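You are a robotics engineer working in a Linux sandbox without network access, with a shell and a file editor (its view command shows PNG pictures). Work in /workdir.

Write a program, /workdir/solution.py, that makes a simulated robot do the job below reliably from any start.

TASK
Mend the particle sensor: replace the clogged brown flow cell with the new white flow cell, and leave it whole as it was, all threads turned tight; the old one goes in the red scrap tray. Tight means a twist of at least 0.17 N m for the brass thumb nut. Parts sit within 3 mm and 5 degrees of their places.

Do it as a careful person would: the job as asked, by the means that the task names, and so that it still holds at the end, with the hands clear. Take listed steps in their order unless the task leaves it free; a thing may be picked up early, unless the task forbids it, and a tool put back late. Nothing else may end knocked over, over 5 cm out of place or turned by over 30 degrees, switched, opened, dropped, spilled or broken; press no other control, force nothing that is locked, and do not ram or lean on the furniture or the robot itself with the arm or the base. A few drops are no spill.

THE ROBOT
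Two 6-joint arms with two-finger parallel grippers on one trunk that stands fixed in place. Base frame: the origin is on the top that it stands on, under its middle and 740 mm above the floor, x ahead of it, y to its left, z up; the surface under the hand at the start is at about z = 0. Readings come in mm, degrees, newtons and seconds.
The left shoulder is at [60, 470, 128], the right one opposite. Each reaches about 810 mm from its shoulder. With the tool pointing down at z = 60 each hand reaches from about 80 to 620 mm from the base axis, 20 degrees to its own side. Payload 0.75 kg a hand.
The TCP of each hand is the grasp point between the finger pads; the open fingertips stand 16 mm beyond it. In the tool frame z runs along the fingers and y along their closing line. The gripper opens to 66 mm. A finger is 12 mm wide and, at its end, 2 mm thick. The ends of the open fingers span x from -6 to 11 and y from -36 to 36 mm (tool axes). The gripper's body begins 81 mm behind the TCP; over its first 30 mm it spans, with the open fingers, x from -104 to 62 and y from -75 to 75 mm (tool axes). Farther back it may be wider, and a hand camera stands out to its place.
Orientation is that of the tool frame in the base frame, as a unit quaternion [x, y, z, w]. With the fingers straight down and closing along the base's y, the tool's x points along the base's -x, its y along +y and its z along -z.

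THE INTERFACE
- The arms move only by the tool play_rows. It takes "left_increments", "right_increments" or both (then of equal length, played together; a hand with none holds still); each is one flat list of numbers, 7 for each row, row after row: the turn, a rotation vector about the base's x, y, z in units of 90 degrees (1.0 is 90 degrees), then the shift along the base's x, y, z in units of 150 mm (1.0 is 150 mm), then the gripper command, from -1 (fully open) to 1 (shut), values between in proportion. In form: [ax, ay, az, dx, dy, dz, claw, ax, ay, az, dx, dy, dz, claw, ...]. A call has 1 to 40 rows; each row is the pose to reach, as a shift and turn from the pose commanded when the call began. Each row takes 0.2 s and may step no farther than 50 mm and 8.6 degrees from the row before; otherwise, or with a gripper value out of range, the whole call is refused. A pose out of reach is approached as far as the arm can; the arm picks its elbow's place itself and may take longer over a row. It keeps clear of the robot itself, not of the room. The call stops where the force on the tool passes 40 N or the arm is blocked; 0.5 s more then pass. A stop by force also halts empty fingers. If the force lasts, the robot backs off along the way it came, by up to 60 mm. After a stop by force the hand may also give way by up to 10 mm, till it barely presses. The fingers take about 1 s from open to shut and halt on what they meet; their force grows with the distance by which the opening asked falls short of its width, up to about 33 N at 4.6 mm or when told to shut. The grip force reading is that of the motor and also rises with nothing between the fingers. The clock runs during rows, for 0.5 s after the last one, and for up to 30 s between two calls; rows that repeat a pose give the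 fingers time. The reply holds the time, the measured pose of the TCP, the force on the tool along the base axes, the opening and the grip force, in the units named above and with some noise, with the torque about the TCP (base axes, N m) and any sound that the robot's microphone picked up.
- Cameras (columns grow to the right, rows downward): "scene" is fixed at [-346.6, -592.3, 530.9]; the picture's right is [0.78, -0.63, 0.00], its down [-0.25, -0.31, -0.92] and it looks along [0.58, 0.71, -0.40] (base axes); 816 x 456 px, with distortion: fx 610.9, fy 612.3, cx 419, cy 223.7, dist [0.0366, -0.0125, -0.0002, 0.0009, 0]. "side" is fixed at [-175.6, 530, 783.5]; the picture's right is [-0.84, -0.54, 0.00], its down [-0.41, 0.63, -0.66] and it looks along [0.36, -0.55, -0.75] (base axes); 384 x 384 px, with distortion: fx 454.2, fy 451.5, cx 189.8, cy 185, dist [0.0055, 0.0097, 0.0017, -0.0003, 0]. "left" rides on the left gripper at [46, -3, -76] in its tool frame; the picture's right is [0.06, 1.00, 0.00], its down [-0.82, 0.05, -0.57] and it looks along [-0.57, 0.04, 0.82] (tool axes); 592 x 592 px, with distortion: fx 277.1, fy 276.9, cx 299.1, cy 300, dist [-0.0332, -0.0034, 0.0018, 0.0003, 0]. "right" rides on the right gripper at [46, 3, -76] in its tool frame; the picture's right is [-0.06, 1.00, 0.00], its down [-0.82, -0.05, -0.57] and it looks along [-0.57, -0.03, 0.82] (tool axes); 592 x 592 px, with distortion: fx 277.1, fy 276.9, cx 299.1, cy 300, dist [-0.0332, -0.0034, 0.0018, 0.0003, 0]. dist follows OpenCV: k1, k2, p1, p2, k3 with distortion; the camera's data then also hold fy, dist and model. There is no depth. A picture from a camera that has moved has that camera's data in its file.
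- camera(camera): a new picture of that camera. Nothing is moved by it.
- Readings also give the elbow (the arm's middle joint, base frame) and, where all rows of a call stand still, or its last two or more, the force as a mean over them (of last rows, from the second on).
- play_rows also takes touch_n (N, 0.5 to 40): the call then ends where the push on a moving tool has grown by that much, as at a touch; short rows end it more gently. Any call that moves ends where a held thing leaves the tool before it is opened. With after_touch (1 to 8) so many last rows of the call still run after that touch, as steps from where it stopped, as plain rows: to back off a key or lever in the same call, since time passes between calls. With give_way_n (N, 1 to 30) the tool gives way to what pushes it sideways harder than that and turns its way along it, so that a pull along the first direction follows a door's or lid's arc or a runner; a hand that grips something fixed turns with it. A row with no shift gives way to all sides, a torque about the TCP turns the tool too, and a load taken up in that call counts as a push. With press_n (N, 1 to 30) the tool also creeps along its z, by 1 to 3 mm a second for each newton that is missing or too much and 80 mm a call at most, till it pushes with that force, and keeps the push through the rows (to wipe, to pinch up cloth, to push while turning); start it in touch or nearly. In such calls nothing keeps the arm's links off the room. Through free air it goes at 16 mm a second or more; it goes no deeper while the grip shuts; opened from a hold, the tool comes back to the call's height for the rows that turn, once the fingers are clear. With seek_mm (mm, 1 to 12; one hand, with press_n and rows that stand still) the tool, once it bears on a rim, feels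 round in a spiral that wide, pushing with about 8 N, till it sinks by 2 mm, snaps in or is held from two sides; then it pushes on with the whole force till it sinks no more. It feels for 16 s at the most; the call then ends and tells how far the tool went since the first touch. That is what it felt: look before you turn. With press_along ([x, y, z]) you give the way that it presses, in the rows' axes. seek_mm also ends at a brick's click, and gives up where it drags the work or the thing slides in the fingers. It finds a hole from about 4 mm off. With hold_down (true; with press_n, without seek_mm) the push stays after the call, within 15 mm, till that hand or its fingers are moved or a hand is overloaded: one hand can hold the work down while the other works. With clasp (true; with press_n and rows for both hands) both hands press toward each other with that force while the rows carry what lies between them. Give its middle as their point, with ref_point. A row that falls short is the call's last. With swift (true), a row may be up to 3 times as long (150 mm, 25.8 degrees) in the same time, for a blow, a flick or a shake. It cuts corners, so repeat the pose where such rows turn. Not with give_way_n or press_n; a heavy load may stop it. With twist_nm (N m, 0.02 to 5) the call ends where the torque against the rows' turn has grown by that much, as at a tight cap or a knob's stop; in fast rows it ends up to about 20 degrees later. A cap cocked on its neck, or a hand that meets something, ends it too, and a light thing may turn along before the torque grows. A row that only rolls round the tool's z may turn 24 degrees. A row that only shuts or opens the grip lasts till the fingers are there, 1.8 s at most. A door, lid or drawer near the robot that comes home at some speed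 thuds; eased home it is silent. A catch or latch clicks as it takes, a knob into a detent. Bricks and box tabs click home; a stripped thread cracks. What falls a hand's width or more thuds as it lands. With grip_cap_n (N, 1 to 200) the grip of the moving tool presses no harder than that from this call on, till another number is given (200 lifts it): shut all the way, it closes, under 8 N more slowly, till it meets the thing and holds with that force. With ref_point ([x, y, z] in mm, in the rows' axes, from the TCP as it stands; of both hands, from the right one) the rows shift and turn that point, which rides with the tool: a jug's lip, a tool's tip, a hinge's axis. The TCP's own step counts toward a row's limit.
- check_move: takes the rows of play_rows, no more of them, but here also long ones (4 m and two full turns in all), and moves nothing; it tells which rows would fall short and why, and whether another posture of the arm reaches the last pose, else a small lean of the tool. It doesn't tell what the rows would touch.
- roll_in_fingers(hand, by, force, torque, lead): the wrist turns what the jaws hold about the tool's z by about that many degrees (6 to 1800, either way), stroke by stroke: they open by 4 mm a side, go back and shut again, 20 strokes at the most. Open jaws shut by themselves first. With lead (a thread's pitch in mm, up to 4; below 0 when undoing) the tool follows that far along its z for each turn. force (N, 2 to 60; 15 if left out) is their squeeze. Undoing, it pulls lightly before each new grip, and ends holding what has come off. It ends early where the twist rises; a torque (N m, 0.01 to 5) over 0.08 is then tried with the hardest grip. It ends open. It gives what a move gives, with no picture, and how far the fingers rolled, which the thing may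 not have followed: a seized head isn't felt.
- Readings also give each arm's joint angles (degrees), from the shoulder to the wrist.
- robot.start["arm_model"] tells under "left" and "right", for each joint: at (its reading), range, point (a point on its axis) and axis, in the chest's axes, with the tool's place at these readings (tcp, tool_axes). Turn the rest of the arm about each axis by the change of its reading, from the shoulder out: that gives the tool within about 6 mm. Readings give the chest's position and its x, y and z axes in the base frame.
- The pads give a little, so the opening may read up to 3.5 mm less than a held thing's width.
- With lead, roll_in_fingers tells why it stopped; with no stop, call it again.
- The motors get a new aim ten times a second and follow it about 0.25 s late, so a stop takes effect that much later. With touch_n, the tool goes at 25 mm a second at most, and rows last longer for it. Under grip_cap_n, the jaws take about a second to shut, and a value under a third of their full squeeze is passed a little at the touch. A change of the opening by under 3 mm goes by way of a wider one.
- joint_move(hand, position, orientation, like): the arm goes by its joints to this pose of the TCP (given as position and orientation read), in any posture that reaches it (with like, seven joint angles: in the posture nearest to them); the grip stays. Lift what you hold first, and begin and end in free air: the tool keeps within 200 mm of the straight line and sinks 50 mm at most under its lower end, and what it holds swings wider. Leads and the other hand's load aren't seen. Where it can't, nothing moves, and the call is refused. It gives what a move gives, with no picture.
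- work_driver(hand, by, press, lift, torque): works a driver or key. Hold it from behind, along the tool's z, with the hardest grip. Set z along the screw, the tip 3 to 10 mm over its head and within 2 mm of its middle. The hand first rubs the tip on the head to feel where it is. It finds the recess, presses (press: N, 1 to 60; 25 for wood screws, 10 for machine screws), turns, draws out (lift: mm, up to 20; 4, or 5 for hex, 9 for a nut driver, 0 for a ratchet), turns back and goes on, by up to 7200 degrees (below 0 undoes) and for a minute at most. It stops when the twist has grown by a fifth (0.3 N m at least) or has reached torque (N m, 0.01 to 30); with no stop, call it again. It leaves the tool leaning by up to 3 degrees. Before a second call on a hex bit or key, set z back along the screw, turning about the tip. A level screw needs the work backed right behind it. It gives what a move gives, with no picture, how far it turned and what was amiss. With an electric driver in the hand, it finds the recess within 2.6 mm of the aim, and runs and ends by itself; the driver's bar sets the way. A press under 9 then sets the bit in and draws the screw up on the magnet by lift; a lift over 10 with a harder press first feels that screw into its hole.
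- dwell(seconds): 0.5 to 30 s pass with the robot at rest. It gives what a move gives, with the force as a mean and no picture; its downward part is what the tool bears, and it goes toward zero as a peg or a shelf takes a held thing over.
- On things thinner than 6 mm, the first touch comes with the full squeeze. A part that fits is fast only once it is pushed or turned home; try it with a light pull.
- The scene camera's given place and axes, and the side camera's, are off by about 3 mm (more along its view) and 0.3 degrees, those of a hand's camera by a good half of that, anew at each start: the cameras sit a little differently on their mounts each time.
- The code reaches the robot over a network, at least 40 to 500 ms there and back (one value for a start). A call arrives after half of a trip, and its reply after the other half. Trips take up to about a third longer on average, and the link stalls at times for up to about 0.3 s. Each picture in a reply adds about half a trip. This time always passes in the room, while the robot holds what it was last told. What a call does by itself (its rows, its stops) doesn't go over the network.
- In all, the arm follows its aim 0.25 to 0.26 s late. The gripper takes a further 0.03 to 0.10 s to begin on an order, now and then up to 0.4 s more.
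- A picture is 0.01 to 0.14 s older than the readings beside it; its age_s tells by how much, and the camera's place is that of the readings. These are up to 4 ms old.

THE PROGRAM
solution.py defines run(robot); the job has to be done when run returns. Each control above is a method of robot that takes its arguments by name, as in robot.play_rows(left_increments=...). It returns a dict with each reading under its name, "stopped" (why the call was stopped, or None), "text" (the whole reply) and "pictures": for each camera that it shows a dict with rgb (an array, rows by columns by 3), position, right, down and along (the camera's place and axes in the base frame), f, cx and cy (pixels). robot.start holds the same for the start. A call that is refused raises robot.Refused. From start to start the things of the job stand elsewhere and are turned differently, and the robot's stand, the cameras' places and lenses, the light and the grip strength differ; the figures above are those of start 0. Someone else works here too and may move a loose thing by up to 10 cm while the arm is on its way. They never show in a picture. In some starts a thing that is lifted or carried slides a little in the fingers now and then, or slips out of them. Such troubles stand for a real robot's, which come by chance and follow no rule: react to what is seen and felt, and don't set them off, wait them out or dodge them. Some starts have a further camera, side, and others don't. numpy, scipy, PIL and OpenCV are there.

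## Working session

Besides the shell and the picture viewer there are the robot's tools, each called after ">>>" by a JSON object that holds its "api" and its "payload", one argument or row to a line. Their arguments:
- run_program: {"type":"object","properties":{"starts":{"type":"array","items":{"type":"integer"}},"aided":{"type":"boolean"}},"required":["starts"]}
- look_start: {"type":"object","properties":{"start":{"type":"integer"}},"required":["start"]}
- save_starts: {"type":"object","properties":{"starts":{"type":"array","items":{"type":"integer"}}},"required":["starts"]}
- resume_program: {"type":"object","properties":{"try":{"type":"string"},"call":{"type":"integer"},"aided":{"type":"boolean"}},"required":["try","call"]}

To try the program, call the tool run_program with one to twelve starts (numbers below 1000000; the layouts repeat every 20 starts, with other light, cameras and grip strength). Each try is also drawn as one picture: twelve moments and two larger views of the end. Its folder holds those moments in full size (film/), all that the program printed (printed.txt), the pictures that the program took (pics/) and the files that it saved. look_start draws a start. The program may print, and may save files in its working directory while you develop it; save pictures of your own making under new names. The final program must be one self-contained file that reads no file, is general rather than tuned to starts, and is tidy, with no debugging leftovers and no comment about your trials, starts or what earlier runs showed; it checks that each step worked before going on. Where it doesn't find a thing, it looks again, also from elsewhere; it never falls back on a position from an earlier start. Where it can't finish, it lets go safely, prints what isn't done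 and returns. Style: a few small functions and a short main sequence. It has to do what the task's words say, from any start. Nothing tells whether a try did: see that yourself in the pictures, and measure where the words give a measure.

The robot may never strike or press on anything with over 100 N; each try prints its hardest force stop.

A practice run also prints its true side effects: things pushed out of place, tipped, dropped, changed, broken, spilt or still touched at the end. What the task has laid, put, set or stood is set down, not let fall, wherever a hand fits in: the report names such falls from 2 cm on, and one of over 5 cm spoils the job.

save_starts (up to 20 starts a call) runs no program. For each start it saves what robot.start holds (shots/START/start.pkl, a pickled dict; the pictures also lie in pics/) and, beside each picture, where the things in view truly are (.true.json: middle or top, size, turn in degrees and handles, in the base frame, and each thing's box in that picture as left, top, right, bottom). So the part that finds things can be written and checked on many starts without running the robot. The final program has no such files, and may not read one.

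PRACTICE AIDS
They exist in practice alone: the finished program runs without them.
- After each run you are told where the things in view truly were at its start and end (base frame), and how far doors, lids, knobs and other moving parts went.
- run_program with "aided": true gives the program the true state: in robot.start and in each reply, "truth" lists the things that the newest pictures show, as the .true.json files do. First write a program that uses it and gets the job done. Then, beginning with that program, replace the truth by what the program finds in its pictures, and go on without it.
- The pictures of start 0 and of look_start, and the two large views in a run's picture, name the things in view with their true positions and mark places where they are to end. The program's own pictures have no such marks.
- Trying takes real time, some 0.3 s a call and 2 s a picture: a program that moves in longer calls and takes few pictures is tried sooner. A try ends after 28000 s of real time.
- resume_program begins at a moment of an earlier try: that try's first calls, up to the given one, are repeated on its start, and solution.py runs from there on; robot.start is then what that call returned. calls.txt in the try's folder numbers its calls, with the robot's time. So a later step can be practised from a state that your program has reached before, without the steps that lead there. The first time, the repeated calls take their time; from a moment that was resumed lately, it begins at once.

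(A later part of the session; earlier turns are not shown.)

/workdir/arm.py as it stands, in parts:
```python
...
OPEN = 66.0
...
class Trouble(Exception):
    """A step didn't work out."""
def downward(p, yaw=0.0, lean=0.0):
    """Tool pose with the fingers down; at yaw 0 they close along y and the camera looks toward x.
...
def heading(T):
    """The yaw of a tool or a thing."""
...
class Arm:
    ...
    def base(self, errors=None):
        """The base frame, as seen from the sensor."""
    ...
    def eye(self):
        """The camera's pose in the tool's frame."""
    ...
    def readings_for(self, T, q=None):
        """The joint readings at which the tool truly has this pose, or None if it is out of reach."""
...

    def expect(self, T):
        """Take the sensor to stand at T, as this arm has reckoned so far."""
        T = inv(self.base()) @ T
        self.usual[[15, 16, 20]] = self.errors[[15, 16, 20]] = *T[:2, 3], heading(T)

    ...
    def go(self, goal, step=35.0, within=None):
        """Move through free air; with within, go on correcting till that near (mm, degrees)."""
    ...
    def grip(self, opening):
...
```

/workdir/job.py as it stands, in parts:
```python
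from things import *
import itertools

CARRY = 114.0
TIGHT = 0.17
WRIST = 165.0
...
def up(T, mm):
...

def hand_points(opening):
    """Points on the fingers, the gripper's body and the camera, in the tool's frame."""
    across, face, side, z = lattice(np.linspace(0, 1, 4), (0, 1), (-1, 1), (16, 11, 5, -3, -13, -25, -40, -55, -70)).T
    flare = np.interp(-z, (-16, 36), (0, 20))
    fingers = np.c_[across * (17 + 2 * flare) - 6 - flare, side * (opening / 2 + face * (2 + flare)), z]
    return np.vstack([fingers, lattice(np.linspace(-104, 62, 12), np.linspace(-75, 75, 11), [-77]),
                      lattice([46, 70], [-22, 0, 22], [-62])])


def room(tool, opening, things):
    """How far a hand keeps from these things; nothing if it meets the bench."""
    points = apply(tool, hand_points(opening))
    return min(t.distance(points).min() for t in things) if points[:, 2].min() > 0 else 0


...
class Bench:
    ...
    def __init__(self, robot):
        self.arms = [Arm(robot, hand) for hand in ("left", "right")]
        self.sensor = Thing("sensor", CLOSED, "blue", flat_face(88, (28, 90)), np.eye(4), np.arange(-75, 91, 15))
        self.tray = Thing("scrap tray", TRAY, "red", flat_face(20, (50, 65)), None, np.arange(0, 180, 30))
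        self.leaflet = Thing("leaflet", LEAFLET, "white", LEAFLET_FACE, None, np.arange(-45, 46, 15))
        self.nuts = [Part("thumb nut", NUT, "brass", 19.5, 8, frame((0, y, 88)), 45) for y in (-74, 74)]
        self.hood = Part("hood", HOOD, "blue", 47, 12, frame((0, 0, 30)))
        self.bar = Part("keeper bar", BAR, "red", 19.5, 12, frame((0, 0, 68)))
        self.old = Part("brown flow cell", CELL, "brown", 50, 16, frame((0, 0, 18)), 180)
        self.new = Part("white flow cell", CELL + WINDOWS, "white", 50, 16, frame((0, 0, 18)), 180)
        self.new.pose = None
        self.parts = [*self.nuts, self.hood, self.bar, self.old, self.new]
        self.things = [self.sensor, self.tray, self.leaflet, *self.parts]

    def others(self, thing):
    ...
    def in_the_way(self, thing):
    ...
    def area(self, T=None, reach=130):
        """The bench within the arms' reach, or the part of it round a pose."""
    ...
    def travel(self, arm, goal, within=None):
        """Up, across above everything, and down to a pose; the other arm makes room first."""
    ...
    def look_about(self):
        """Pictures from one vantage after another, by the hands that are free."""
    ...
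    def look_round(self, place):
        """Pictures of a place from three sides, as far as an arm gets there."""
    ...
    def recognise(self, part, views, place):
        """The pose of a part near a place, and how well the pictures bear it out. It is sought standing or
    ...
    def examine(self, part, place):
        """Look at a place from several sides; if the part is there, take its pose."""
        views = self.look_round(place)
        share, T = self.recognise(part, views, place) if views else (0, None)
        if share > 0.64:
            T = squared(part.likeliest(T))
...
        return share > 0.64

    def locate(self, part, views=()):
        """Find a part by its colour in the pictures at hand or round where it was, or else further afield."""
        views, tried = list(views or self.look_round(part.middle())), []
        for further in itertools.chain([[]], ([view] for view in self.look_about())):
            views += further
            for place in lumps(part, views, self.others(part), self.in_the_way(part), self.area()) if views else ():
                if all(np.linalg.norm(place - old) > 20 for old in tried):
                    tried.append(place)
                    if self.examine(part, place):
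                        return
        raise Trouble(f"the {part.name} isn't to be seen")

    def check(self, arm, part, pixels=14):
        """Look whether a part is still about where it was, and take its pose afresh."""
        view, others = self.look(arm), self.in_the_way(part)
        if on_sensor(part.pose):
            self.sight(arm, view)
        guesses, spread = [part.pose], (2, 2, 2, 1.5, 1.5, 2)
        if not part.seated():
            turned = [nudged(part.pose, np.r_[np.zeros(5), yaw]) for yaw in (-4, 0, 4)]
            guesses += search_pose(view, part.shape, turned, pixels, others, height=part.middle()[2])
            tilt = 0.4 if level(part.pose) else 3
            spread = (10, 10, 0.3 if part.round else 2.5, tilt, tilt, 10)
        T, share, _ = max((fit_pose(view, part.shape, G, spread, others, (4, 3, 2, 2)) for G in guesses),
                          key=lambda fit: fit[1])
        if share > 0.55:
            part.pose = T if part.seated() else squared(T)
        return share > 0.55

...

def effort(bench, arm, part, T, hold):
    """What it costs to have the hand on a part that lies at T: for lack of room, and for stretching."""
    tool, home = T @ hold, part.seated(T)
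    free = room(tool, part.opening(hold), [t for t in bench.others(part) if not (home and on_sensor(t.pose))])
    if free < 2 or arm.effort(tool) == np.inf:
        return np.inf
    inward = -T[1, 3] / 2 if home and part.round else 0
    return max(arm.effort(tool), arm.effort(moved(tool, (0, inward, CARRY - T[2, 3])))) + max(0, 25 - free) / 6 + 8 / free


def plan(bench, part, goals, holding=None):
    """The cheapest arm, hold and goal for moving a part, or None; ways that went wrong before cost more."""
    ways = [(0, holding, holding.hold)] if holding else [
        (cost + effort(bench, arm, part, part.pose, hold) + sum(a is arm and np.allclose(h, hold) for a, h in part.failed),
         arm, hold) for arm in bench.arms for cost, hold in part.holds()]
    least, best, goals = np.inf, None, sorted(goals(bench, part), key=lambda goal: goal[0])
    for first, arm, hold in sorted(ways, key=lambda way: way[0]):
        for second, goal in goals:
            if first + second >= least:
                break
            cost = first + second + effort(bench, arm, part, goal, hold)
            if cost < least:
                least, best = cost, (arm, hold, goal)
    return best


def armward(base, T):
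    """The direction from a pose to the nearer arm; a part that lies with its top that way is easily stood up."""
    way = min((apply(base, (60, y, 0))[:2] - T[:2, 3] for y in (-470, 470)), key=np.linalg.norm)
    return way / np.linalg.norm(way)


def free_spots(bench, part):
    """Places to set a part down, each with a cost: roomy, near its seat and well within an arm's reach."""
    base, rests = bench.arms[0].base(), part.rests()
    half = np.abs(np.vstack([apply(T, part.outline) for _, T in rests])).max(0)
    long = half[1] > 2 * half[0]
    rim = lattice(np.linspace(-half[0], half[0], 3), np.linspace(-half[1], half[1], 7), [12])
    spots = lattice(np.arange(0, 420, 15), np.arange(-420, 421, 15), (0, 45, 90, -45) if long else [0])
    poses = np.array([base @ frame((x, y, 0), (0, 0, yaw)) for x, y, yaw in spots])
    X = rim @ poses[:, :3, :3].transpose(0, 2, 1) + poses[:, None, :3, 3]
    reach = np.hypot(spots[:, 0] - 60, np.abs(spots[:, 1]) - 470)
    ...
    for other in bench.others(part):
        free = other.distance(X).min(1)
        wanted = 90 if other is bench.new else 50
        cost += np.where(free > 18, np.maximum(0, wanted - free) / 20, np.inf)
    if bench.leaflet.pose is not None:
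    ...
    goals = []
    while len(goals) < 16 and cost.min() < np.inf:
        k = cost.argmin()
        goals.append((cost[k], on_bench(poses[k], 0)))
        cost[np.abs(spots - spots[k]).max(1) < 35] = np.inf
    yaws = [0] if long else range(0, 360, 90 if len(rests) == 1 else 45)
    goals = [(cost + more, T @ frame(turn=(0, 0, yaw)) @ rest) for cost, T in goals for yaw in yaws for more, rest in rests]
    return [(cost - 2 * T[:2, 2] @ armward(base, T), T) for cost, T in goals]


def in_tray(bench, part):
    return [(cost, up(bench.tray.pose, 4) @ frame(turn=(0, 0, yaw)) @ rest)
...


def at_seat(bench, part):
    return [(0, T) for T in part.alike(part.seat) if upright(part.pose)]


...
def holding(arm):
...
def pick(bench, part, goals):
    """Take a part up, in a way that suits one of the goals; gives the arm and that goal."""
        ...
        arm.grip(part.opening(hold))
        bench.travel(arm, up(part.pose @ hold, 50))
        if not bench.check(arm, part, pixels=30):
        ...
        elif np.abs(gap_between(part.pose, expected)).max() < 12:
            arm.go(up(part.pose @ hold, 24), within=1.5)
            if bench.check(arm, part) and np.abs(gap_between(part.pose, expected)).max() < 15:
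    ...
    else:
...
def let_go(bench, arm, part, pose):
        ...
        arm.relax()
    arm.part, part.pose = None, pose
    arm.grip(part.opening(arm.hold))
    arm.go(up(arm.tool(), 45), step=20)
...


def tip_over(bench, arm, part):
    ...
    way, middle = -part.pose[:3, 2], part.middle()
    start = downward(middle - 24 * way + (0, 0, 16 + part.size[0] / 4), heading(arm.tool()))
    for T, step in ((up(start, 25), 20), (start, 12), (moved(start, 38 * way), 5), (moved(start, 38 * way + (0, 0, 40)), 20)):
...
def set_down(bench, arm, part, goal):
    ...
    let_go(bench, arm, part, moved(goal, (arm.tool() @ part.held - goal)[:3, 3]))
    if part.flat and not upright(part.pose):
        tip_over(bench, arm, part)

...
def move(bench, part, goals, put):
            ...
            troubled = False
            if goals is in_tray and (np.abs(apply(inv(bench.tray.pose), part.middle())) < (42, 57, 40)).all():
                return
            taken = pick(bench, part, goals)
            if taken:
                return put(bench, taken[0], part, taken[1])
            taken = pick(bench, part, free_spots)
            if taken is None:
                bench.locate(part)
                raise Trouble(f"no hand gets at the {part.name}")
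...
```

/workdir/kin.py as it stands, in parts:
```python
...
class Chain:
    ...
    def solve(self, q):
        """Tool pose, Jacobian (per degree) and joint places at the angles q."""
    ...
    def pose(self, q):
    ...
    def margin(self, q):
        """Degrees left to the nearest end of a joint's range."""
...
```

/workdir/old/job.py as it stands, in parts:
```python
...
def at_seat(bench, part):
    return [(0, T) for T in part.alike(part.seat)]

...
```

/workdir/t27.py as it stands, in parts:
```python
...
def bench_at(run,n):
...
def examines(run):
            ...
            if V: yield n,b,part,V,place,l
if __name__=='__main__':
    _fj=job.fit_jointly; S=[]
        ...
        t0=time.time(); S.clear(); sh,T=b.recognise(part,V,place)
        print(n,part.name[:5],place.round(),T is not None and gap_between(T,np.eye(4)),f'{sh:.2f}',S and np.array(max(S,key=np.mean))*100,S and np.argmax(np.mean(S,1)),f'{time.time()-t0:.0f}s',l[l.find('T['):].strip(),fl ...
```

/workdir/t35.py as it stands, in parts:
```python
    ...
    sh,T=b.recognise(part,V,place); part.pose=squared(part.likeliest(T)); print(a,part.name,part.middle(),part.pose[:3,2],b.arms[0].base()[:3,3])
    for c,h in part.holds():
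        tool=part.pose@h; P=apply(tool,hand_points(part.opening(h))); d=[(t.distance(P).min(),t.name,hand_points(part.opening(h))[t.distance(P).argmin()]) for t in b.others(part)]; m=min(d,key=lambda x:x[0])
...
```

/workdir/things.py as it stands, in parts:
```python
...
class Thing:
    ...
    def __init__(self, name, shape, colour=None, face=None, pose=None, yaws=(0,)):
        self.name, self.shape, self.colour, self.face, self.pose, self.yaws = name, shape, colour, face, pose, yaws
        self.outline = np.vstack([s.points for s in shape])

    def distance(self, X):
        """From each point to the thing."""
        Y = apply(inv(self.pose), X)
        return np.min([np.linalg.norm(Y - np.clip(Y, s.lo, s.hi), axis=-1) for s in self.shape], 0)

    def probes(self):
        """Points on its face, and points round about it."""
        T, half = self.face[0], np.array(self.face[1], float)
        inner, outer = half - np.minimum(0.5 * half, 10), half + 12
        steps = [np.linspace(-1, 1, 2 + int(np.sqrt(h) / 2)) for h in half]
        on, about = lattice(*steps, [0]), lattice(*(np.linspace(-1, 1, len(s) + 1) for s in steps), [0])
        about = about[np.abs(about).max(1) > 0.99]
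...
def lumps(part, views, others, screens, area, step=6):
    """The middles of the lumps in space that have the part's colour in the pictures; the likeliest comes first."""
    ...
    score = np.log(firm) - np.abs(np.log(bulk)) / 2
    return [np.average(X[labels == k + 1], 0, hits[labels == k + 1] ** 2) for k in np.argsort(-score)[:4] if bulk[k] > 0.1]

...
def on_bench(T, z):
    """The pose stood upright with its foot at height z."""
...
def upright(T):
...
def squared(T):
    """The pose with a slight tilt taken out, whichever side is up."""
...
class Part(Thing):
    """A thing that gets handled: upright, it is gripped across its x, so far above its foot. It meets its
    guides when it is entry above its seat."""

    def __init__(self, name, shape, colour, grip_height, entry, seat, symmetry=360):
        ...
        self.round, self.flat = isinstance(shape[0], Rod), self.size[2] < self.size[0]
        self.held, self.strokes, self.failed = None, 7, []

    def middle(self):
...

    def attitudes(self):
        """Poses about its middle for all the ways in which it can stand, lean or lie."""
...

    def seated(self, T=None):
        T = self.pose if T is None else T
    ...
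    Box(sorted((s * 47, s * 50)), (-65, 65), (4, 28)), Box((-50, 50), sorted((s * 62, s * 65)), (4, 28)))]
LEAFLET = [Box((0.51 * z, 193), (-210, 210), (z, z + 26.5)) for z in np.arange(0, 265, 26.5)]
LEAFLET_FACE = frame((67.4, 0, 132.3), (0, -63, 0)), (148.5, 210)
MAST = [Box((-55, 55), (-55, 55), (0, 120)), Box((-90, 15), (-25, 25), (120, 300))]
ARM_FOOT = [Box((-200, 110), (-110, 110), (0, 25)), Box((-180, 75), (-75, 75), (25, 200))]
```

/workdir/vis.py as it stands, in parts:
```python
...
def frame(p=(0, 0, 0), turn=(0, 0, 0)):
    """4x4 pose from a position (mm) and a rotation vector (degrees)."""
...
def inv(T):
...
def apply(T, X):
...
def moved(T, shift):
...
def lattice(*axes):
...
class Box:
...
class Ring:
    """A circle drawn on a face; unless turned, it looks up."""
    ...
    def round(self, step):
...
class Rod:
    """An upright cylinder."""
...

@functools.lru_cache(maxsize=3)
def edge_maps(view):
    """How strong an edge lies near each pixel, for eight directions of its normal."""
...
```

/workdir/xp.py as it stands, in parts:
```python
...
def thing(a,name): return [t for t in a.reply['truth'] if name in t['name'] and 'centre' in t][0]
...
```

View /workdir/v/m.png

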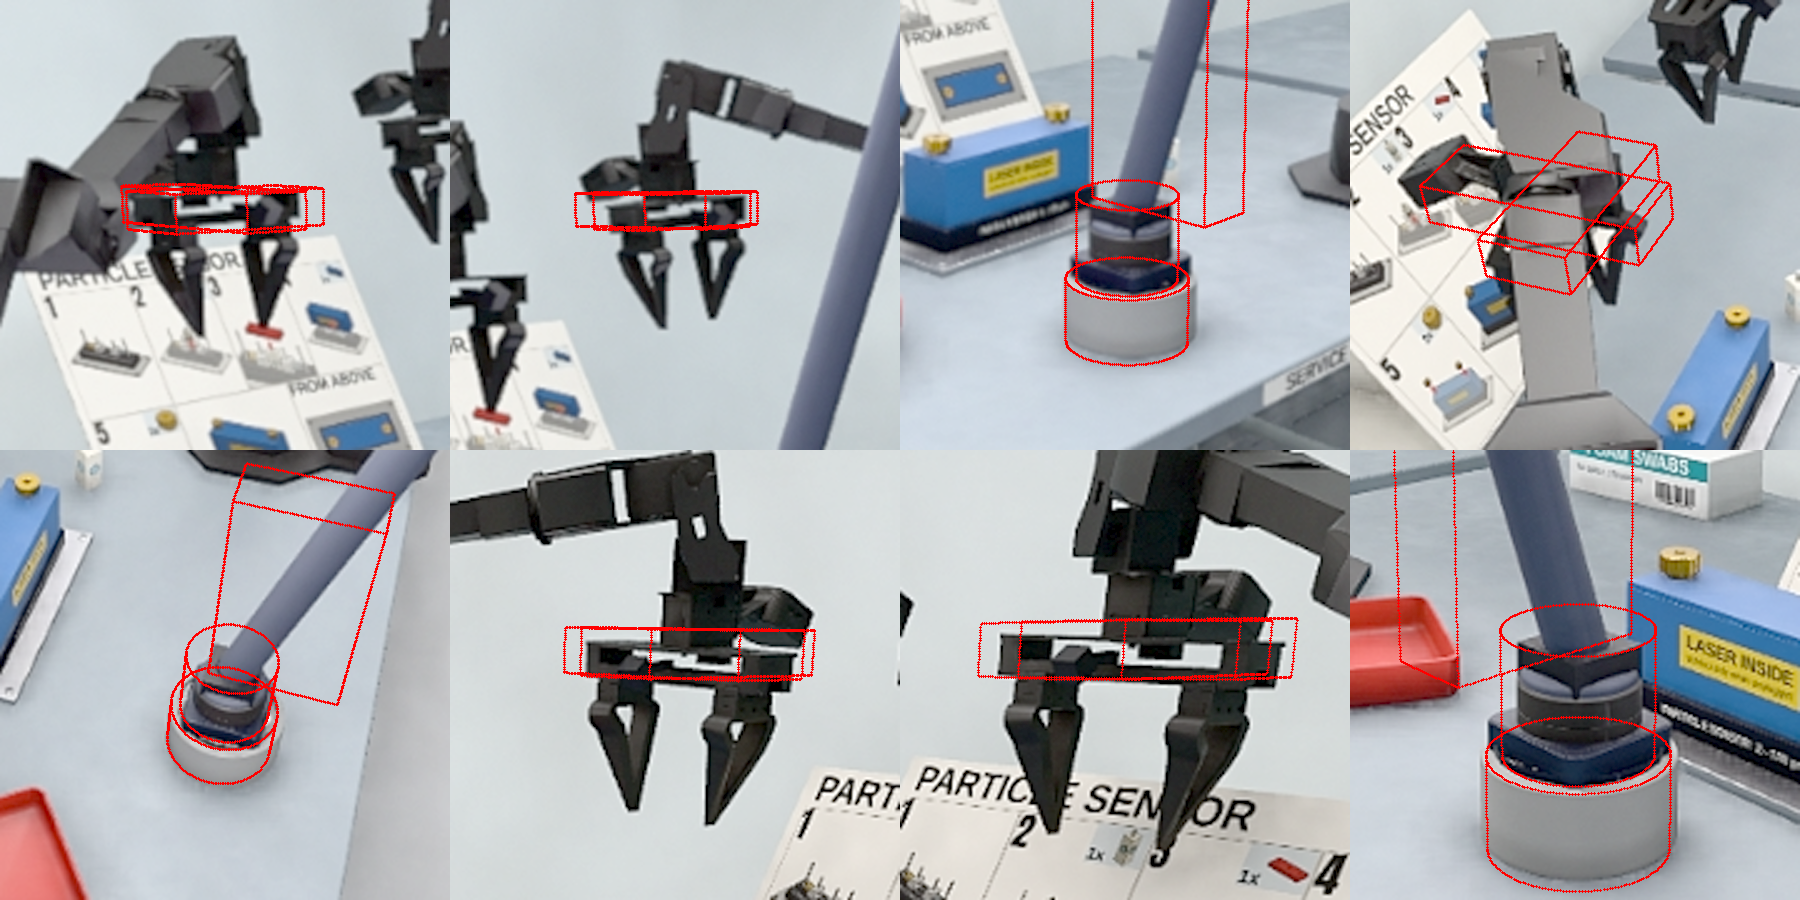

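```bash
cd /workdir && python3 - <<'EOF'
s=open('things.py').read()
a=s.index('    def attitudes('); b=s.index('    def seated(')
s=s[:a]+'''    def lay(self, T):
        """Take it to lie at T, or as near to that as the bench allows."""
        T = T if self.seated(T) else squared(T)
        self.pose = moved(T, (0, 0, max(0, -1 - self.lowest(T))))

    def lowest(self, T):
        return apply(T, self.outline)[:, 2].min()

    def attitudes(self):
        """Poses about its middle for all the ways in which it can stand, lean or lie."""
        tilts, spins = (range(0, 181, 15), [0]) if self.round else (range(0, 106, 15), range(0, 180, 15))
        turns = [(way, tilt, spin) for tilt in tilts for spin in spins
                 for way in np.linspace(0, 360, 1 + int(23 * np.sin(np.radians(tilt))), endpoint=False)]
        return [frame(turn=turn) @ frame(-self.centre)
                for turn in Rot.from_euler("ZYZ", turns, degrees=True).as_rotvec(degrees=True)]

    def width(self, hold):
        return np.ptp(self.outline @ hold[:3, 1])

    def opening(self, hold):
        return min(OPEN, self.width(hold) + (18 if self.proper(hold) else 12))

    def proper(self, hold):
        return any(np.allclose(hold, h) for _, h in self.holds)

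    def makeshifts(self):
        """Further holds, each with a cost, for when it has fallen or is hemmed in."""
        faces = np.vstack([sign * T[:3, :3].T for T in self.alike(self.pose) for sign in (1, -1)])
        long, holds = self.pose[:3, self.size.argmax()] * (self.size.max() / 4) * (not self.round), []
        for x, y, z in np.unique(faces[np.abs(faces[:, 2]) < 0.65].round(6), axis=0):
            across = frame(turn=(0, 0, np.degrees(np.arctan2(-x, y)))) @ frame(turn=(np.degrees(np.arcsin(z)), 0, 0))
            for lean, aside in lattice((0, 20, -20, 45, -45), (0, 1, -1) if long.any() else [0]):
                tool = moved(across @ downward((0, 0, 0), 0, lean) @ frame((0, 0, -12)), self.middle() + aside * long)
                tips = apply(tool, lattice((-6, 11), [0], [16]))[:, 2].min()
                hold = inv(self.pose) @ moved(tool, (0, 0, max(0, self.lowest(self.pose) + 3.5 - tips)))
                if self.width(hold) < 60 and abs(aside * long @ (x, y, z)) < 1:
                    holds.append((4 + abs(lean) / 20 + 3 * abs(z) + 2 * abs(aside), hold))
        return holds

    def rests(self):
        """Ways to set it on level ground, each with a cost: upright, or else as near to that as it can be turned."""
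        turns = [(0, 90, 0), (0, -90, 0)] + [(90, 0, 0), (-90, 0, 0)] * bool(self.size[1] < 30) + [(180, 0, 0)] * self.round
        turned = [frame(turn=turn) @ frame(-self.centre) for turn in turns if not upright(self.pose)]
        return [(0, np.eye(4))] + [(12 * (1 - T[2, 2]), moved(T, (0, 0, -self.lowest(T)))) for T in turned]

    def alike(self, T):
        return [T @ frame(turn=(0, 0, yaw)) for yaw in range(0, 360, self.symmetry)]

    def likeliest(self, T):
        """Of the poses that look the same as T, the one that is most upright and least turned."""
        turns = [(0, 0, 0), (0, 0, 180)] + [(180, 0, 0), (0, 180, 0)] * bool(self.flat and not self.round)
        poses = [T @ frame(self.centre, turn) @ frame(-self.centre) for turn in turns]
        return max(poses, key=lambda U: 9 * U[2, 2] + (self.pose is not None and U[:3, 1] @ self.pose[:3, 1]))

'''+s[b:]
s=s.replace('''        self.held, self.strokes, self.failed = None, 7, []
''','''        ways = lattice(range(0, 360, 45), [0]) if self.round else lattice((90, -90), (0, 20, -20))
        self.holds = [(abs(lean) / 12, downward((0, 0, grip_height), yaw, lean)) for yaw, lean in ways]
        self.held, self.strokes, self.failed = None, 7, []
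''')
s=s.replace('''    """A thing that gets handled: upright, it is gripped across its x, so far above its foot. It meets its
    guides when it is entry above its seat."""''','''    """A thing that gets handled. Its proper holds (tool poses in its frame, each with a cost) are across its x,
    so far above its foot. It meets its guides when it is entry above its seat."""''')
a=s.index('NUT = '); b=s.index('TRAY = ')
s=s[:a]+'''NUT = [Rod(0, 0, 11.9, (5, 15)), Rod(0, 0, 7.5, (0, 5)), Ring((0, 0, 15), 3.5), Ring((0, 0, 0), 3.5, (180, 0, 0))]
'''+s[b:]
s=s.replace("LEAFLET = [Box((0.51 * z, 193), (-210, 210), (z, z + 26.5)) for z in np.arange(0, 265, 26.5)]","LEAFLET = [Box((0.51 * z + 5, 193), (-210, 210), (z, z + 19)) for z in np.arange(0, 265, 19)]")
s=s.replace("MAST = [Box((-55, 55), (-55, 55), (0, 120)), Box((-90, 15), (-25, 25), (120, 300))]","MAST = [Box((-48, 48), (-48, 48), (0, 48)), Box((-38, 38), (-38, 38), (48, 115)), Box((-90, 15), (-20, 20), (115, 300))]")
s=s.replace("for k in np.argsort(-score)[:4] if bulk[k] > 0.1]","for k in np.argsort(-score) if bulk[k] > 0.1]")
open('things.py','w').write(s)

s=open('job.py').read()
s=s.replace('''    return np.vstack([fingers, lattice(np.linspace(-104, 62, 12), np.linspace(-75, 75, 11), [-77]),
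                      lattice([46, 70], [-22, 0, 22], [-62])])
''','''    rail = lattice(np.linspace(-32, 32, 5), np.linspace(-75, 75, 11), (-80, -110))
    bracket = lattice(np.linspace(-104, -44, 5), np.linspace(-30, 30, 5), (-95, -140))
    return np.vstack([fingers, rail, bracket, lattice((46, 64), (-22, 0, 22), (-62, -90))])
''')
s=s.replace('"brass", 19.5, 8','"brass", 20.5, 8')
s=s.replace('''            T = squared(part.likeliest(T))
            grounds = [z for z in (0, 88) if part.round and upright(T) and abs(T[2, 3] - z) < 4]
            part.pose = on_bench(T, grounds[0]) if grounds else T
''','''            part.lay(part.likeliest(T))
''')
s=s.replace('''            part.pose = T if part.seated() else squared(T)
''','''            part.lay(T)
''')
s=s.replace('''    arm.part, part.pose = None, pose
    arm.grip(part.opening(arm.hold))''','''    arm.part = None
    part.lay(pose)
    arm.grip(part.opening(arm.hold))''')
a=s.index('    def locate('); b=s.index('    def check(')
s=s[:a]+'''    def locate(self, part, views=()):
        """Find a part by its colour in the pictures at hand or round where it was, or else further afield."""
        views, tried = list(views or self.look_round(part.middle())), []

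        def promising(place):
            drawn = self.leaflet.pose is not None and self.leaflet.distance(place) < 8
            return not drawn and all(np.linalg.norm(place - old) > 20 for old in tried)

        for further in itertools.chain([[]], ([view] for view in self.look_about())):
            views += further
            places = lumps(part, views, self.others(part), self.in_the_way(part), self.area()) if views else []
            for place in list(filter(promising, places))[:1 if further else 2]:
                tried.append(place)
                if self.examine(part, place):
                    return
        raise Trouble(f"the {part.name} isn't to be seen")

'''+s[b:]
s=s.replace('''    ways = [(0, holding, holding.hold)] if holding else [
        (cost + effort(bench, arm, part, part.pose, hold) + sum(a is arm and np.allclose(h, hold) for a, h in part.failed),
         arm, hold) for arm in bench.arms for cost, hold in part.holds()]
''','''    holds = part.holds * bool(upright(part.pose)) + ([] if goals is at_seat or part.seated() else part.makeshifts())
    ways = [(0, holding, holding.hold)] if holding else [
        (cost + effort(bench, arm, part, part.pose, hold) + sum(a is arm and np.allclose(h, hold) for a, h in part.failed),
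         arm, hold) for arm in bench.arms for cost, hold in holds]
''')
s=s.replace('''    return [(0, T) for T in part.alike(part.seat) if upright(part.pose)]''','''    return [(0, T) for T in part.alike(part.seat)]''')
s=s.replace('''        wanted = 90 if other is bench.new else 50
''','''        wanted = 110 if len(rests) > 1 else 90 if other is bench.new else 50
''')
s=s.replace('''    return [(cost - 2 * T[:2, 2] @ armward(base, T), T) for cost, T in goals]
''','''    return [(cost + (0 if upright(T) else 4 * DICE.random() - 2 * T[:2, 2] @ armward(base, T)), T) for cost, T in goals]
''')
s=s.replace('''CARRY = 114.0
''','''DICE = np.random.default_rng(0)
CARRY = 114.0
''')
s=s.replace('''    """Places to set a part down, each with a cost: roomy, near its seat and well within an arm's reach."""''','''    """Places to set a part down, each with a cost: roomy, near its seat and well within an arm's reach. A part
    that can't be stood up at once is laid down a different way each time."""''')
s=s.replace("    if part.flat and not upright(part.pose):\n","    if part.flat and abs(part.pose[2, 2]) < 0.3:\n")
s=s.replace("start = downward(middle - 24 * way + (0, 0, 16 + part.size[0] / 4), heading(arm.tool()))","start = downward(middle - 26 * way + (0, 0, 16 + part.size[0] / 4), heading(arm.tool()))")
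open('job.py','w').write(s)
for f in ('t35.py',):
    s=open(f).read().replace('part.holds()','part.makeshifts()'); open(f,'w').write(s)
EOF
cat > t36.py <<'EOF'
"""plans for the last examined state of runs"""
from t27 import *
np.set_printoptions(precision=1)
ln=lambda T:np.degrees(np.arcsin(-T[2,0]))
def show(b,part,goals):
    t0=time.time(); w=plan(b,part,goals)
    if w is None: print('   ',goals.__name__,'none',f'{time.time()-t0:.0f}s'); return
    a,h,g=w; print('   ',goals.__name__,a.hand,f'lean {ln(part.pose@h):.0f}>{ln(g@h):.0f}','at',h[:3,3],'room',round(room(part.pose@h,part.opening(h),b.others(part))),'to',g[:3,3],'up',g[:3,2],f'{time.time()-t0:.0f}s'); return w
if __name__=='__main__':
  for a in sys.argv[1:]:
    run=a.replace('.','_start'); n,b,part,V,place,l=list(examines(run))[-1]
    sh,T=b.recognise(part,V,place); part.lay(part.likeliest(T)); print(a,part.name,f'{sh:.2f}',part.middle(),part.pose[:3,2])
    for k in range(4):
        if part is b.old and show(b,part,in_tray): break
        w=show(b,part,free_spots)
        if not w or upright(w[2]): break
        part.pose=w[2]
EOF
(python3 t36.py 024.12 024.10 024.4 > /tmp/a.txt 2>&1 &); python3 t36.py 024.2 024.13 024.3 2>&1; sleep 45; cat /tmp/a.txt
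```

```text
024.2 thumb nut 0.95 [ -74.6 -101.5    9.6] [ 0. -0.  1.]
    free_spots right lean -0>0 at [ 0.   0.  20.5] room 11 to [-125.  -118.9    0. ] up [0. 0. 1.] 2s
024.13 thumb nut 0.83 [  6.6 223.6   4.9] [-0.  0. -1.]
    free_spots left lean 45>-45 at [ 8.5  0.  -7.6] room 33 to [-158.2  189.6   11.9] up [ 1. -0.  0.] 21s
    free_spots left lean 45>-45 at [10.7 -0.  18.5] room 27 to [-148.2  189.5    0. ] up [0. 0. 1.] 4s
024.3 white flow cell 0.78 [-80.9  -2.8  11.3] [1.  0.2 0. ]
    free_spots right lean -20>70 at [ 0.  11.3 41.7] room 4 to [-277.4  295.1    0. ] up [0. 0. 1.] 18s
024.12 brown flow cell 0.94 [ 93.5 -49.2   9.6] [-0.1 -1.  -0. ]
    in_tray none 2s
    free_spots right lean 0>-0 at [12.  0. 25.] room 7 to [  55.8 -378.8    9.8] up [-1.  0.  0.] 3s
    in_tray none 3s
    free_spots right lean 45>-45 at [12.8  0.  21. ] room 16 to [-179.8  241.9    0. ] up [0. 0. 1.] 5s
024.10 brown flow cell 0.93 [-81.2  -3.2  13.5] [-0.9 -0.3 -0.2]
    in_tray right lean -45>55 at [ 9.8  0.  44.5] room 9 to [ 22.3 287.7   4. ] up [0. 0. 1.] 3s
024.4 hood 0.97 [-56.2  70.9  42. ] [-0.6  0.1  0.8]
    free_spots left lean 34>43 at [ 0.  53.2 37.7] room 19 to [-149.1  214.7    0. ] up [0. 0. 1.] 2s
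```

```bash
cd /workdir && python3 - <<'EOF'
s=open('arm.py').read()
a=s.index('    def effort('); b=s.index('    def expect(')
s=s[:a]+'''    def effort(self, T, things=()):
        """What a pose costs the arm: little with the elbow bent and the wrist unwound; inf at a joint's end,
        with the hand too flat, or where the forearm comes near one of the things."""
        near = np.linalg.norm(T[:3, 3] - apply(self.base(), self.chain.points[1])) < 720
        q = self.readings_for(T) if near and T[2, 2] < -0.55 else None
        if q is None or self.chain.margin(q) < 4 or q[2] < 20 or abs(q[5]) > 160:
            return np.inf
        forearm = apply(self.base(), np.linspace(*self.chain.solve(q)[2][[2, 4]], 12))
        if any(thing.distance(forearm).min() < 45 for thing in things):
            return np.inf
        return max(0, 55 - q[2]) / 15 + abs(q[5]) / 400

'''+s[b:]
open('arm.py','w').write(s)
s=open('job.py').read()
s=s.replace('''    if free < 2 or arm.effort(tool) == np.inf:
        return np.inf
    inward = -T[1, 3] / 2 if home and part.round else 0
    return max(arm.effort(tool), arm.effort(moved(tool, (0, inward, CARRY - T[2, 3])))) + max(0, 25 - free) / 6 + 8 / free
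''','''    strain = arm.effort(tool, bench.others(part)) if free > 2 else np.inf
    if strain == np.inf:
        return np.inf
    inward = -T[1, 3] / 2 if home and part.round else 0
    return max(strain, arm.effort(moved(tool, (0, inward, CARRY - T[2, 3])))) + max(0, 25 - free) / 6 + 8 / free
''')
s=s.replace('''def hand_points(''','''def backed(tool, mm):
    """A tool's pose raised in the plane between its fingers."""
    way = np.cross(np.cross(tool[:3, 1], (0, 0, 1)), tool[:3, 1])
    return moved(tool, mm * way / np.linalg.norm(way))


def hand_points(''')
s=s.replace("bench.travel(arm, up(part.pose @ hold, 50))","bench.travel(arm, backed(part.pose @ hold, 50))")
s=s.replace("arm.go(up(part.pose @ hold, 24), within=1.5)","arm.go(backed(part.pose @ hold, 24), within=1.5)")
s=s.replace('''            if goals is in_tray and (np.abs(apply(inv(bench.tray.pose), part.middle())) < (42, 57, 40)).all():
                return
            taken = pick(bench, part, goals)
            if taken:
                return put(bench, taken[0], part, taken[1])
''','''            taken = pick(bench, part, goals)
            if taken:
                return put(bench, taken[0], part, taken[1])
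            if goals is in_tray and (np.abs(apply(inv(bench.tray.pose), part.middle())) < (42, 57, 40)).all():
                return
''')
open('job.py','w').write(s)
s=open('things.py').read()
s=s.replace("(12 * (1 - T[2, 2])","(9 * (1 - T[2, 2])")
open('things.py','w').write(s)
EOF
cat > t37.py <<'EOF'
"""replay the plans of normal runs with the present planner"""
from t36 import *
for d in sorted(glob.glob('runs/022_*'))[int(sys.argv[1])::2]:
    run=d[5:]; F=sorted(int(re.findall(r'\d+',f)[-1]) for f in glob.glob(d+'/state*.pkl')); out=[]; t0=time.time()
    for k,n in enumerate(F):
        b=bench_at(run,n); part=[*b.nuts,b.hood,b.bar,b.old,b.new,b.bar,b.hood,*b.nuts][k]; goals=([free_spots]*4+[in_tray]+[at_seat]*5)[k]
        w=plan(b,part,goals)
        if w is None: out.append('NONE'); continue
        a,h,g=w; out.append(a.hand[0]+(f'~{abs(ln(h)):.0f}' if abs(ln(h))>1 else '')+('' if part.proper(h) else '!')+f":{room((part.pose if k>4 else g)@h,part.opening(h),b.others(part)):.0f}")
    print(run,*out,f'{time.time()-t0:.0f}s',flush=True)
EOF
(python3 t37.py 0 > /tmp/a.txt 2>&1; python3 t36.py 024.12 024.10 024.4 >> /tmp/a.txt 2>&1) & python3 t37.py 1;  python3 t36.py 024.2 024.13 024.3 2>&1; wait; cat /tmp/a.txt
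```

```text
022_start22 r:28 l:30 r:46 r:49 l:28 r:40 r:33 r:46 r:26 l:31 17s
022_start24 r:29 l:32 l:51 r:31 l:28 r:65 r:43 l:45 r:27 l:23 17s
022_start32 r:26 l:30 r:41 r:26 l:26 r:48 r:39 r:62 r:55 NONE 15s
022_start35 r:28 l:41 l:28 l:32 l:28 r:27 l:31 l:27 NONE l:33 18s
022_start37 r:34 l:28 r:55 l:37 l:28 r:38 l:25 r:68 NONE NONE 9s
022_start39 r:26 r:28 r:47 r:42 l~20:27 r:36 r:42 r:47 r:27 l:30 27s
024.2 thumb nut 0.95 [ -74.6 -101.5    9.6] [ 0. -0.  1.]
    free_spots right lean -0>0 at [ 0.   0.  20.5] room 11 to [-125.  -118.9    0. ] up [0. 0. 1.] 2s
024.13 thumb nut 0.83 [  6.6 223.6   4.9] [-0.  0. -1.]
    free_spots left lean 45>-45 at [ 8.5  0.  -7.6] room 33 to [-158.2  189.6   11.9] up [ 1. -0.  0.] 22s
    free_spots left lean 45>-45 at [10.7 -0.  18.5] room 27 to [-148.2  189.5    0. ] up [0. 0. 1.] 4s
024.3 white flow cell 0.78 [-80.9  -2.8  11.3] [1.  0.2 0. ]
    free_spots right lean 45>45 at [-0.  10.6 16.6] room 18 to [-187.4  285.9   12. ] up [-0.  1.  0.] 22s
    free_spots left lean 0>0 at [ 0.  12.  25.1] room 82 to [-295.   277.3   12. ] up [0.7 0.7 0. ] 4s
    free_spots left lean 45>-45 at [ 0.  10.6 33.5] room 60 to [-277.4  295.1    0. ] up [0. 0. 1.] 4s
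022_start21 r:28 l:28 r:57 r:29 l~20:25 r:25 r:17 r:57 r:61 l:23 27s
022_start23 r:33 r:25 r:70 r:39 l~20:25 r:34 r:37 r:86 r:34 r:26 14s
022_start31 r:57 l:26 l:49 l:26 l:26 r:36 r:36 l:37 r:26 l:49 13s
022_start33 r:33 l:26 l:53 l:31 l:34 r:45 l:31 l:55 r:32 15s
022_start36 r:44 l:28 r:50 r:24 l:29 r:57 r:46 r:50 r:44 l:25 15s
022_start38 r:25 r:33 r:63 r:45 l~20:25 r:56 r:45 r:64 r:25 r:32 15s
024.12 brown flow cell 0.94 [ 93.5 -49.2   9.6] [-0.1 -1.  -0. ]
    in_tray none 2s
    free_spots right lean 0>-0 at [12.  0. 25.] room 7 to [  55.8 -378.8    9.8] up [-1.  0.  0.] 3s
    in_tray none 2s
    free_spots right lean 0>0 at [12.  -0.  25.1] room 72 to [  55.8 -378.8    9.8] up [-1.  0.  0.] 5s
    in_tray none 2s
    free_spots right lean 0>0 at [12.  -0.  25.1] room 72 to [  55.8 -378.8    9.8] up [-1.  0.  0.] 6s
    in_tray none 2s
    free_spots right lean 0>0 at [12.  -0.  25.1] room 72 to [  55.8 -378.8    9.8] up [-1.  0.  0.] 5s
024.10 brown flow cell 0.93 [-81.2  -3.2  13.5] [-0.9 -0.3 -0.2]
    in_tray right lean -45>55 at [ 9.8  0.  44.5] room 9 to [ 22.3 287.7   4. ] up [0. 0. 1.] 3s
024.4 hood 0.97 [-56.2  70.9  42. ] [-0.6  0.1  0.8]
    free_spots left lean 34>43 at [ 0.  53.2 37.7] room 19 to [-89.1 199.5   0. ] up [0. 0. 1.] 2s
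```

```bash
cd /workdir && python3 - <<'EOF'
s=open('job.py').read()
a=s.index('def armward('); b=s.index('def free_spots(')
s=s[:a]+s[b:]
s=s.replace("DICE = np.random.default_rng(0)\n","")
s=s.replace("wanted = 110 if len(rests) > 1 else 90 if other is bench.new else 50","wanted = 90 if other is bench.new else 50")
s=s.replace('''an arm's reach. A part
    that can't be stood up at once is laid down a different way each time."""''','''an arm's reach."""''')
a=s.index('    goals = [(cost + more, T @'); b=s.index('def in_tray(')
s=s[:a]+'''    return [(cost + more, T @ frame(turn=(0, 0, yaw)) @ rest) for cost, T in goals for yaw in yaws for more, rest in rests]


def stopovers(bench, part, goals):
    """Free spots, each costing the more the harder it is to bring the part on to a goal, or to stand it up."""
    fit = [(arm, hold) for arm in bench.arms for _, hold in part.holds
           if any(effort(bench, arm, part, T, hold) < np.inf for _, T in goals)]
    spots = []
    for cost, T in free_spots(bench, part):
        ways = fit if upright(T) else [(arm, hold) for arm in bench.arms for more, hold in part.makeshifts(T)
                                       if hold[2, 2] < -0.6 and more < 7]
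        spots.append((cost + min([8] + [effort(bench, arm, part, T, hold) for arm, hold in ways]), T))
    return spots


'''+s[b:]
s=s.replace("while len(goals) < 16 and","while len(goals) < 18 and").replace(".max(1) < 35] = np.inf",".max(1) < 50] = np.inf")
s=s.replace("part.seated() else part.makeshifts())","part.seated() else part.makeshifts(part.pose))")
s=s.replace("taken = pick(bench, part, free_spots)","taken = pick(bench, part, lambda *_: stopovers(bench, part, goals(bench, part)))")
open('job.py','w').write(s)
s=open('things.py').read()
a=s.index('    def makeshifts('); b=s.index('    def rests(')
s=s[:a]+'''    def makeshifts(self, T):
        """Further holds, each with a cost, for when it has fallen or is hemmed in at T."""
        faces = np.vstack([sign * U[:3, :3].T for U in self.alike(T) for sign in (1, -1)])
        long, holds = T[:3, self.size.argmax()] * self.size.max() / 4, []
        for x, y, z in np.unique(faces[np.abs(faces[:, 2]) < 0.65].round(6), axis=0):
            across = frame(turn=(0, 0, np.degrees(np.arctan2(-x, y)))) @ frame(turn=(np.degrees(np.arcsin(z)), 0, 0))
            for lean, aside in lattice((0, 20, -20, 45, -45), [0] if self.round else (0, 1, -1)):
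                tool = moved(across @ downward((0, 0, 0), 0, lean) @ frame((0, 0, -12)), apply(T, self.centre) + aside * long)
                tips = apply(tool, lattice((-6, 11), [0], [16]))[:, 2].min()
                hold = inv(T) @ moved(tool, (0, 0, max(0, self.lowest(T) + 3.5 - tips)))
                if self.width(hold) < 60 and abs(aside * long @ (x, y, z)) < 1:
                    holds.append((4 + abs(lean) / 20 + 3 * abs(z) + 2 * abs(aside), hold))
        return holds

'''+s[b:]
open('things.py','w').write(s)
s=open('t36.py').read()
s=s.replace("w=show(b,part,free_spots)\n        if not w or upright(w[2]): break","G=in_tray if part is b.old else at_seat\n        if G is at_seat and show(b,part,G): break\n        w=show(b,part,lambda *_:stopovers(b,part,G(b,part)))\n        if not w: break").replace("range(4)","range(5)")
open('t36.py','w').write(s)
s=open('t37.py').read()
s=s.replace("        w=plan(b,part,goals)\n","        part.lay(part.pose); w=plan(b,part,goals)\n")
open('t37.py','w').write(s)
EOF
(python3 t37.py 1 > /tmp/a.txt 2>&1; python3 t36.py 024.2 024.13 >> /tmp/a.txt 2>&1) &  python3 t36.py 024.12 024.3 024.10 2>&1; wait; cat /tmp/a.txt
```

```text
024.12 brown flow cell 0.94 [ 93.5 -49.2   9.6] [-0.1 -1.  -0. ]
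    in_tray none 2s
    <lambda> right lean 0>-0 at [12.  0. 25.] room 7 to [  -0.5 -314.7    9.8] up [ 0.7 -0.7  0. ] 87s
    in_tray none 6s
    <lambda> right lean -45>45 at [ 9.3 -0.  33.5] room 71 to [-136.2  180.9    0. ] up [0. 0. 1.] 87s
    in_tray left lean 0>0 at [ 0.  0. 50.] room 33 to [ 10.  332.3   4. ] up [0. 0. 1.] 4s
024.3 white flow cell 0.78 [-80.9  -2.8  11.3] [1.  0.2 0. ]
    at_seat none 0s
    <lambda> right lean 0>-0 at [ 0.  12.  25.1] room 16 to [-139.3  -43.6   12. ] up [-0.  1.  0.] 91s
    at_seat none 0s
    <lambda> right lean -45>45 at [ 0.   8.5 33.5] room 21 to [-199.4  -34.2    0. ] up [0. 0. 1.] 52s
    at_seat right lean 0>0 at [ 0.  0. 50.] room 36 to [ 0.  0. 18.] up [0. 0. 1.] 0s
024.10 brown flow cell 0.93 [-81.2  -3.2  13.5] [-0.9 -0.3 -0.2]
    in_tray right lean -45>55 at [ 9.8  0.  44.5] room 9 to [ 22.3 287.7   4. ] up [0. 0. 1.] 2s
022_start22 r:28 l:30 r:46 r:49 l:28 r:40 r:33 r:46 r:26 l:31 16s
022_start24 r:29 l:28 l:51 r:31 l:28 r:65 r:43 l:45 r:28 l:23 15s
022_start32 r:26 l:30 r:41 r:40 l:26 r:48 r:39 r:62 r:55 l:29 13s
022_start35 r:28 l:28 l:28 l:32 l:28 r:27 l:31 l:27 r:27 l:33 15s
022_start37 r:34 l:28 r:55 r:58 l:28 r:38 l:25 r:68 r:34 l:27 10s
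022_start39 r:26 l:25 r:47 r:42 l~20:27 r:36 r:42 r:47 r:27 l:30 24s
024.2 thumb nut 0.95 [ -74.6 -101.5    9.6] [ 0. -0.  1.]
    at_seat right lean -0>0 at [ 0.   0.  20.5] room 11 to [  0. -74.  88.] up [0. 0. 1.] 0s
024.13 thumb nut 0.83 [  6.6 223.6   4.9] [-0.  0. -1.]
    at_seat none 0s
    <lambda> left lean -45>45 at [ 8.5  0.  -4.1] room 30 to [ 11.8 189.5  11.9] up [-1.  0.  0.] 109s
    at_seat none 0s
    <lambda> left lean 45>-45 at [10.7 -0.  18.5] room 31 to [-58.2 189.5   0. ] up [0. 0. 1.] 83s
    at_seat left lean 0>0 at [ 0.   0.  20.5] room 28 to [ 0. 74. 88.] up [0. 0. 1.] 1s
```

```bash
cd /workdir && python3 - <<'EOF'
s=open('things.py').read()
s=s.replace('''        self.outline = np.vstack([s.points for s in shape])

    def distance(self, X):
        """From each point to the thing."""
        Y = apply(inv(self.pose), X)
        return np.min([np.linalg.norm(Y - np.clip(Y, s.lo, s.hi), axis=-1) for s in self.shape], 0)
''','''        self.outline = np.vstack([s.points for s in shape])

    def distance(self, X):
        """From each point to the thing."""
        Y = apply(inv(self.pose), X)
        return np.min([np.linalg.norm(Y - np.clip(Y, s.lo, s.hi), axis=-1) for s in self.shape], 0)

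    def clearance(self, points, enough=60):
        """From the nearest of the points to the thing, as far as it matters."""
        Y = apply(inv(self.pose), points)
        near = ((Y > self.outline.min(0) - enough) & (Y < self.outline.max(0) + enough)).all(1)
        return min(enough, self.distance(points[near]).min()) if near.any() else enough
''')
open('things.py','w').write(s)
s=open('arm.py').read()
s=s.replace("thing.distance(forearm).min() < 45","thing.clearance(forearm) < 45")
open('arm.py','w').write(s)
s=open('job.py').read()
s=s.replace("min(t.distance(points).min() for t in things) if points","min(t.clearance(points) for t in things) if points")
s=s.replace("def hand_points(opening):","@functools.lru_cache\ndef hand_points(opening):").replace("hand_points(opening))","hand_points(round(opening)))")
s=s.replace("import itertools\n","import itertools\nimport functools\n")
s=s.replace('''        spots.append((cost + min([8] + [effort(bench, arm, part, T, hold) for arm, hold in ways]), T))
''','''        spots.append((cost + 8 * all(effort(bench, arm, part, T, hold) > 4 for arm, hold in ways), T))
''')
s=s.replace("each costing the more the harder it is to bring the part on to a goal, or to stand it up.","at a higher cost where it is hard to bring the part on to a goal, or to stand it up.")
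open('job.py','w').write(s)
EOF
cat > t38.py <<'EOF'
from t36 import *
import cProfile,pstats
n,b,part,V,place,l=list(examines('024_start3'))[-1]
part.lay(frame((-105.5,-7.1,11.3),(64.3,76.5,76.5)))
cProfile.run('show(b,part,lambda *_:stopovers(b,part,at_seat(b,part)))','/tmp/p'); pstats.Stats('/tmp/p').sort_stats('cumtime').print_stats(18)
EOF
python3 t38.py | cut -c1-130
```

```text
    <lambda> right lean 0>-0 at [-0.  12.  25.1] room 16 to [-139.3  -43.6   12. ] up [-0.  1.  0.] 39s
Tue Dec 22 08:44:11 2026    /tmp/p

         16064916 function calls (16061399 primitive calls) in 38.732 seconds

   Ordered by: cumulative time
   List reduced from 239 to 18 due to restriction <18>

   ncalls  tottime  percall  cumtime  percall filename:lineno(function)
        1    0.000    0.000   38.732   38.732 {built-in method builtins.exec}
        1    0.000    0.000   38.732   38.732 <string>:1(<module>)
        1    0.000    0.000   38.732   38.732 /workdir/t36.py:5(show)
        1    0.006    0.006   38.728   38.728 /workdir/job.py:308(plan)
        1    0.000    0.000   36.691   36.691 <string>:1(<lambda>)
        1    0.044    0.044   36.691   36.691 /workdir/job.py:352(stopovers)
     1153    2.210    0.002   22.579    0.020 /workdir/things.py:192(makeshifts)
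     4492    0.050    0.000   15.924    0.004 /workdir/job.py:297(effort)
      720    0.002    0.000   13.712    0.019 {built-in method builtins.all}
     2416    0.007    0.000   13.711    0.006 /workdir/job.py:360(<genexpr>)
     1899    0.079    0.000   11.596    0.006 /workdir/arm.py:77(effort)
     1618    0.028    0.000   10.311    0.006 /workdir/arm.py:69(readings_for)
     1618    0.451    0.000    9.272    0.006 /workdir/kin.py:33(angles)
   365282    5.871    0.000    7.444    0.000 /workdir/vis.py:8(frame)
    73806    0.519    0.000    6.814    0.000 /workdir/vis.py:43(lattice)
    19516    2.197    0.000    5.532    0.000 /workdir/kin.py:18(solve)
   139007    0.523    0.000    3.451    0.000 /workdir/vis.py:34(moved)
```

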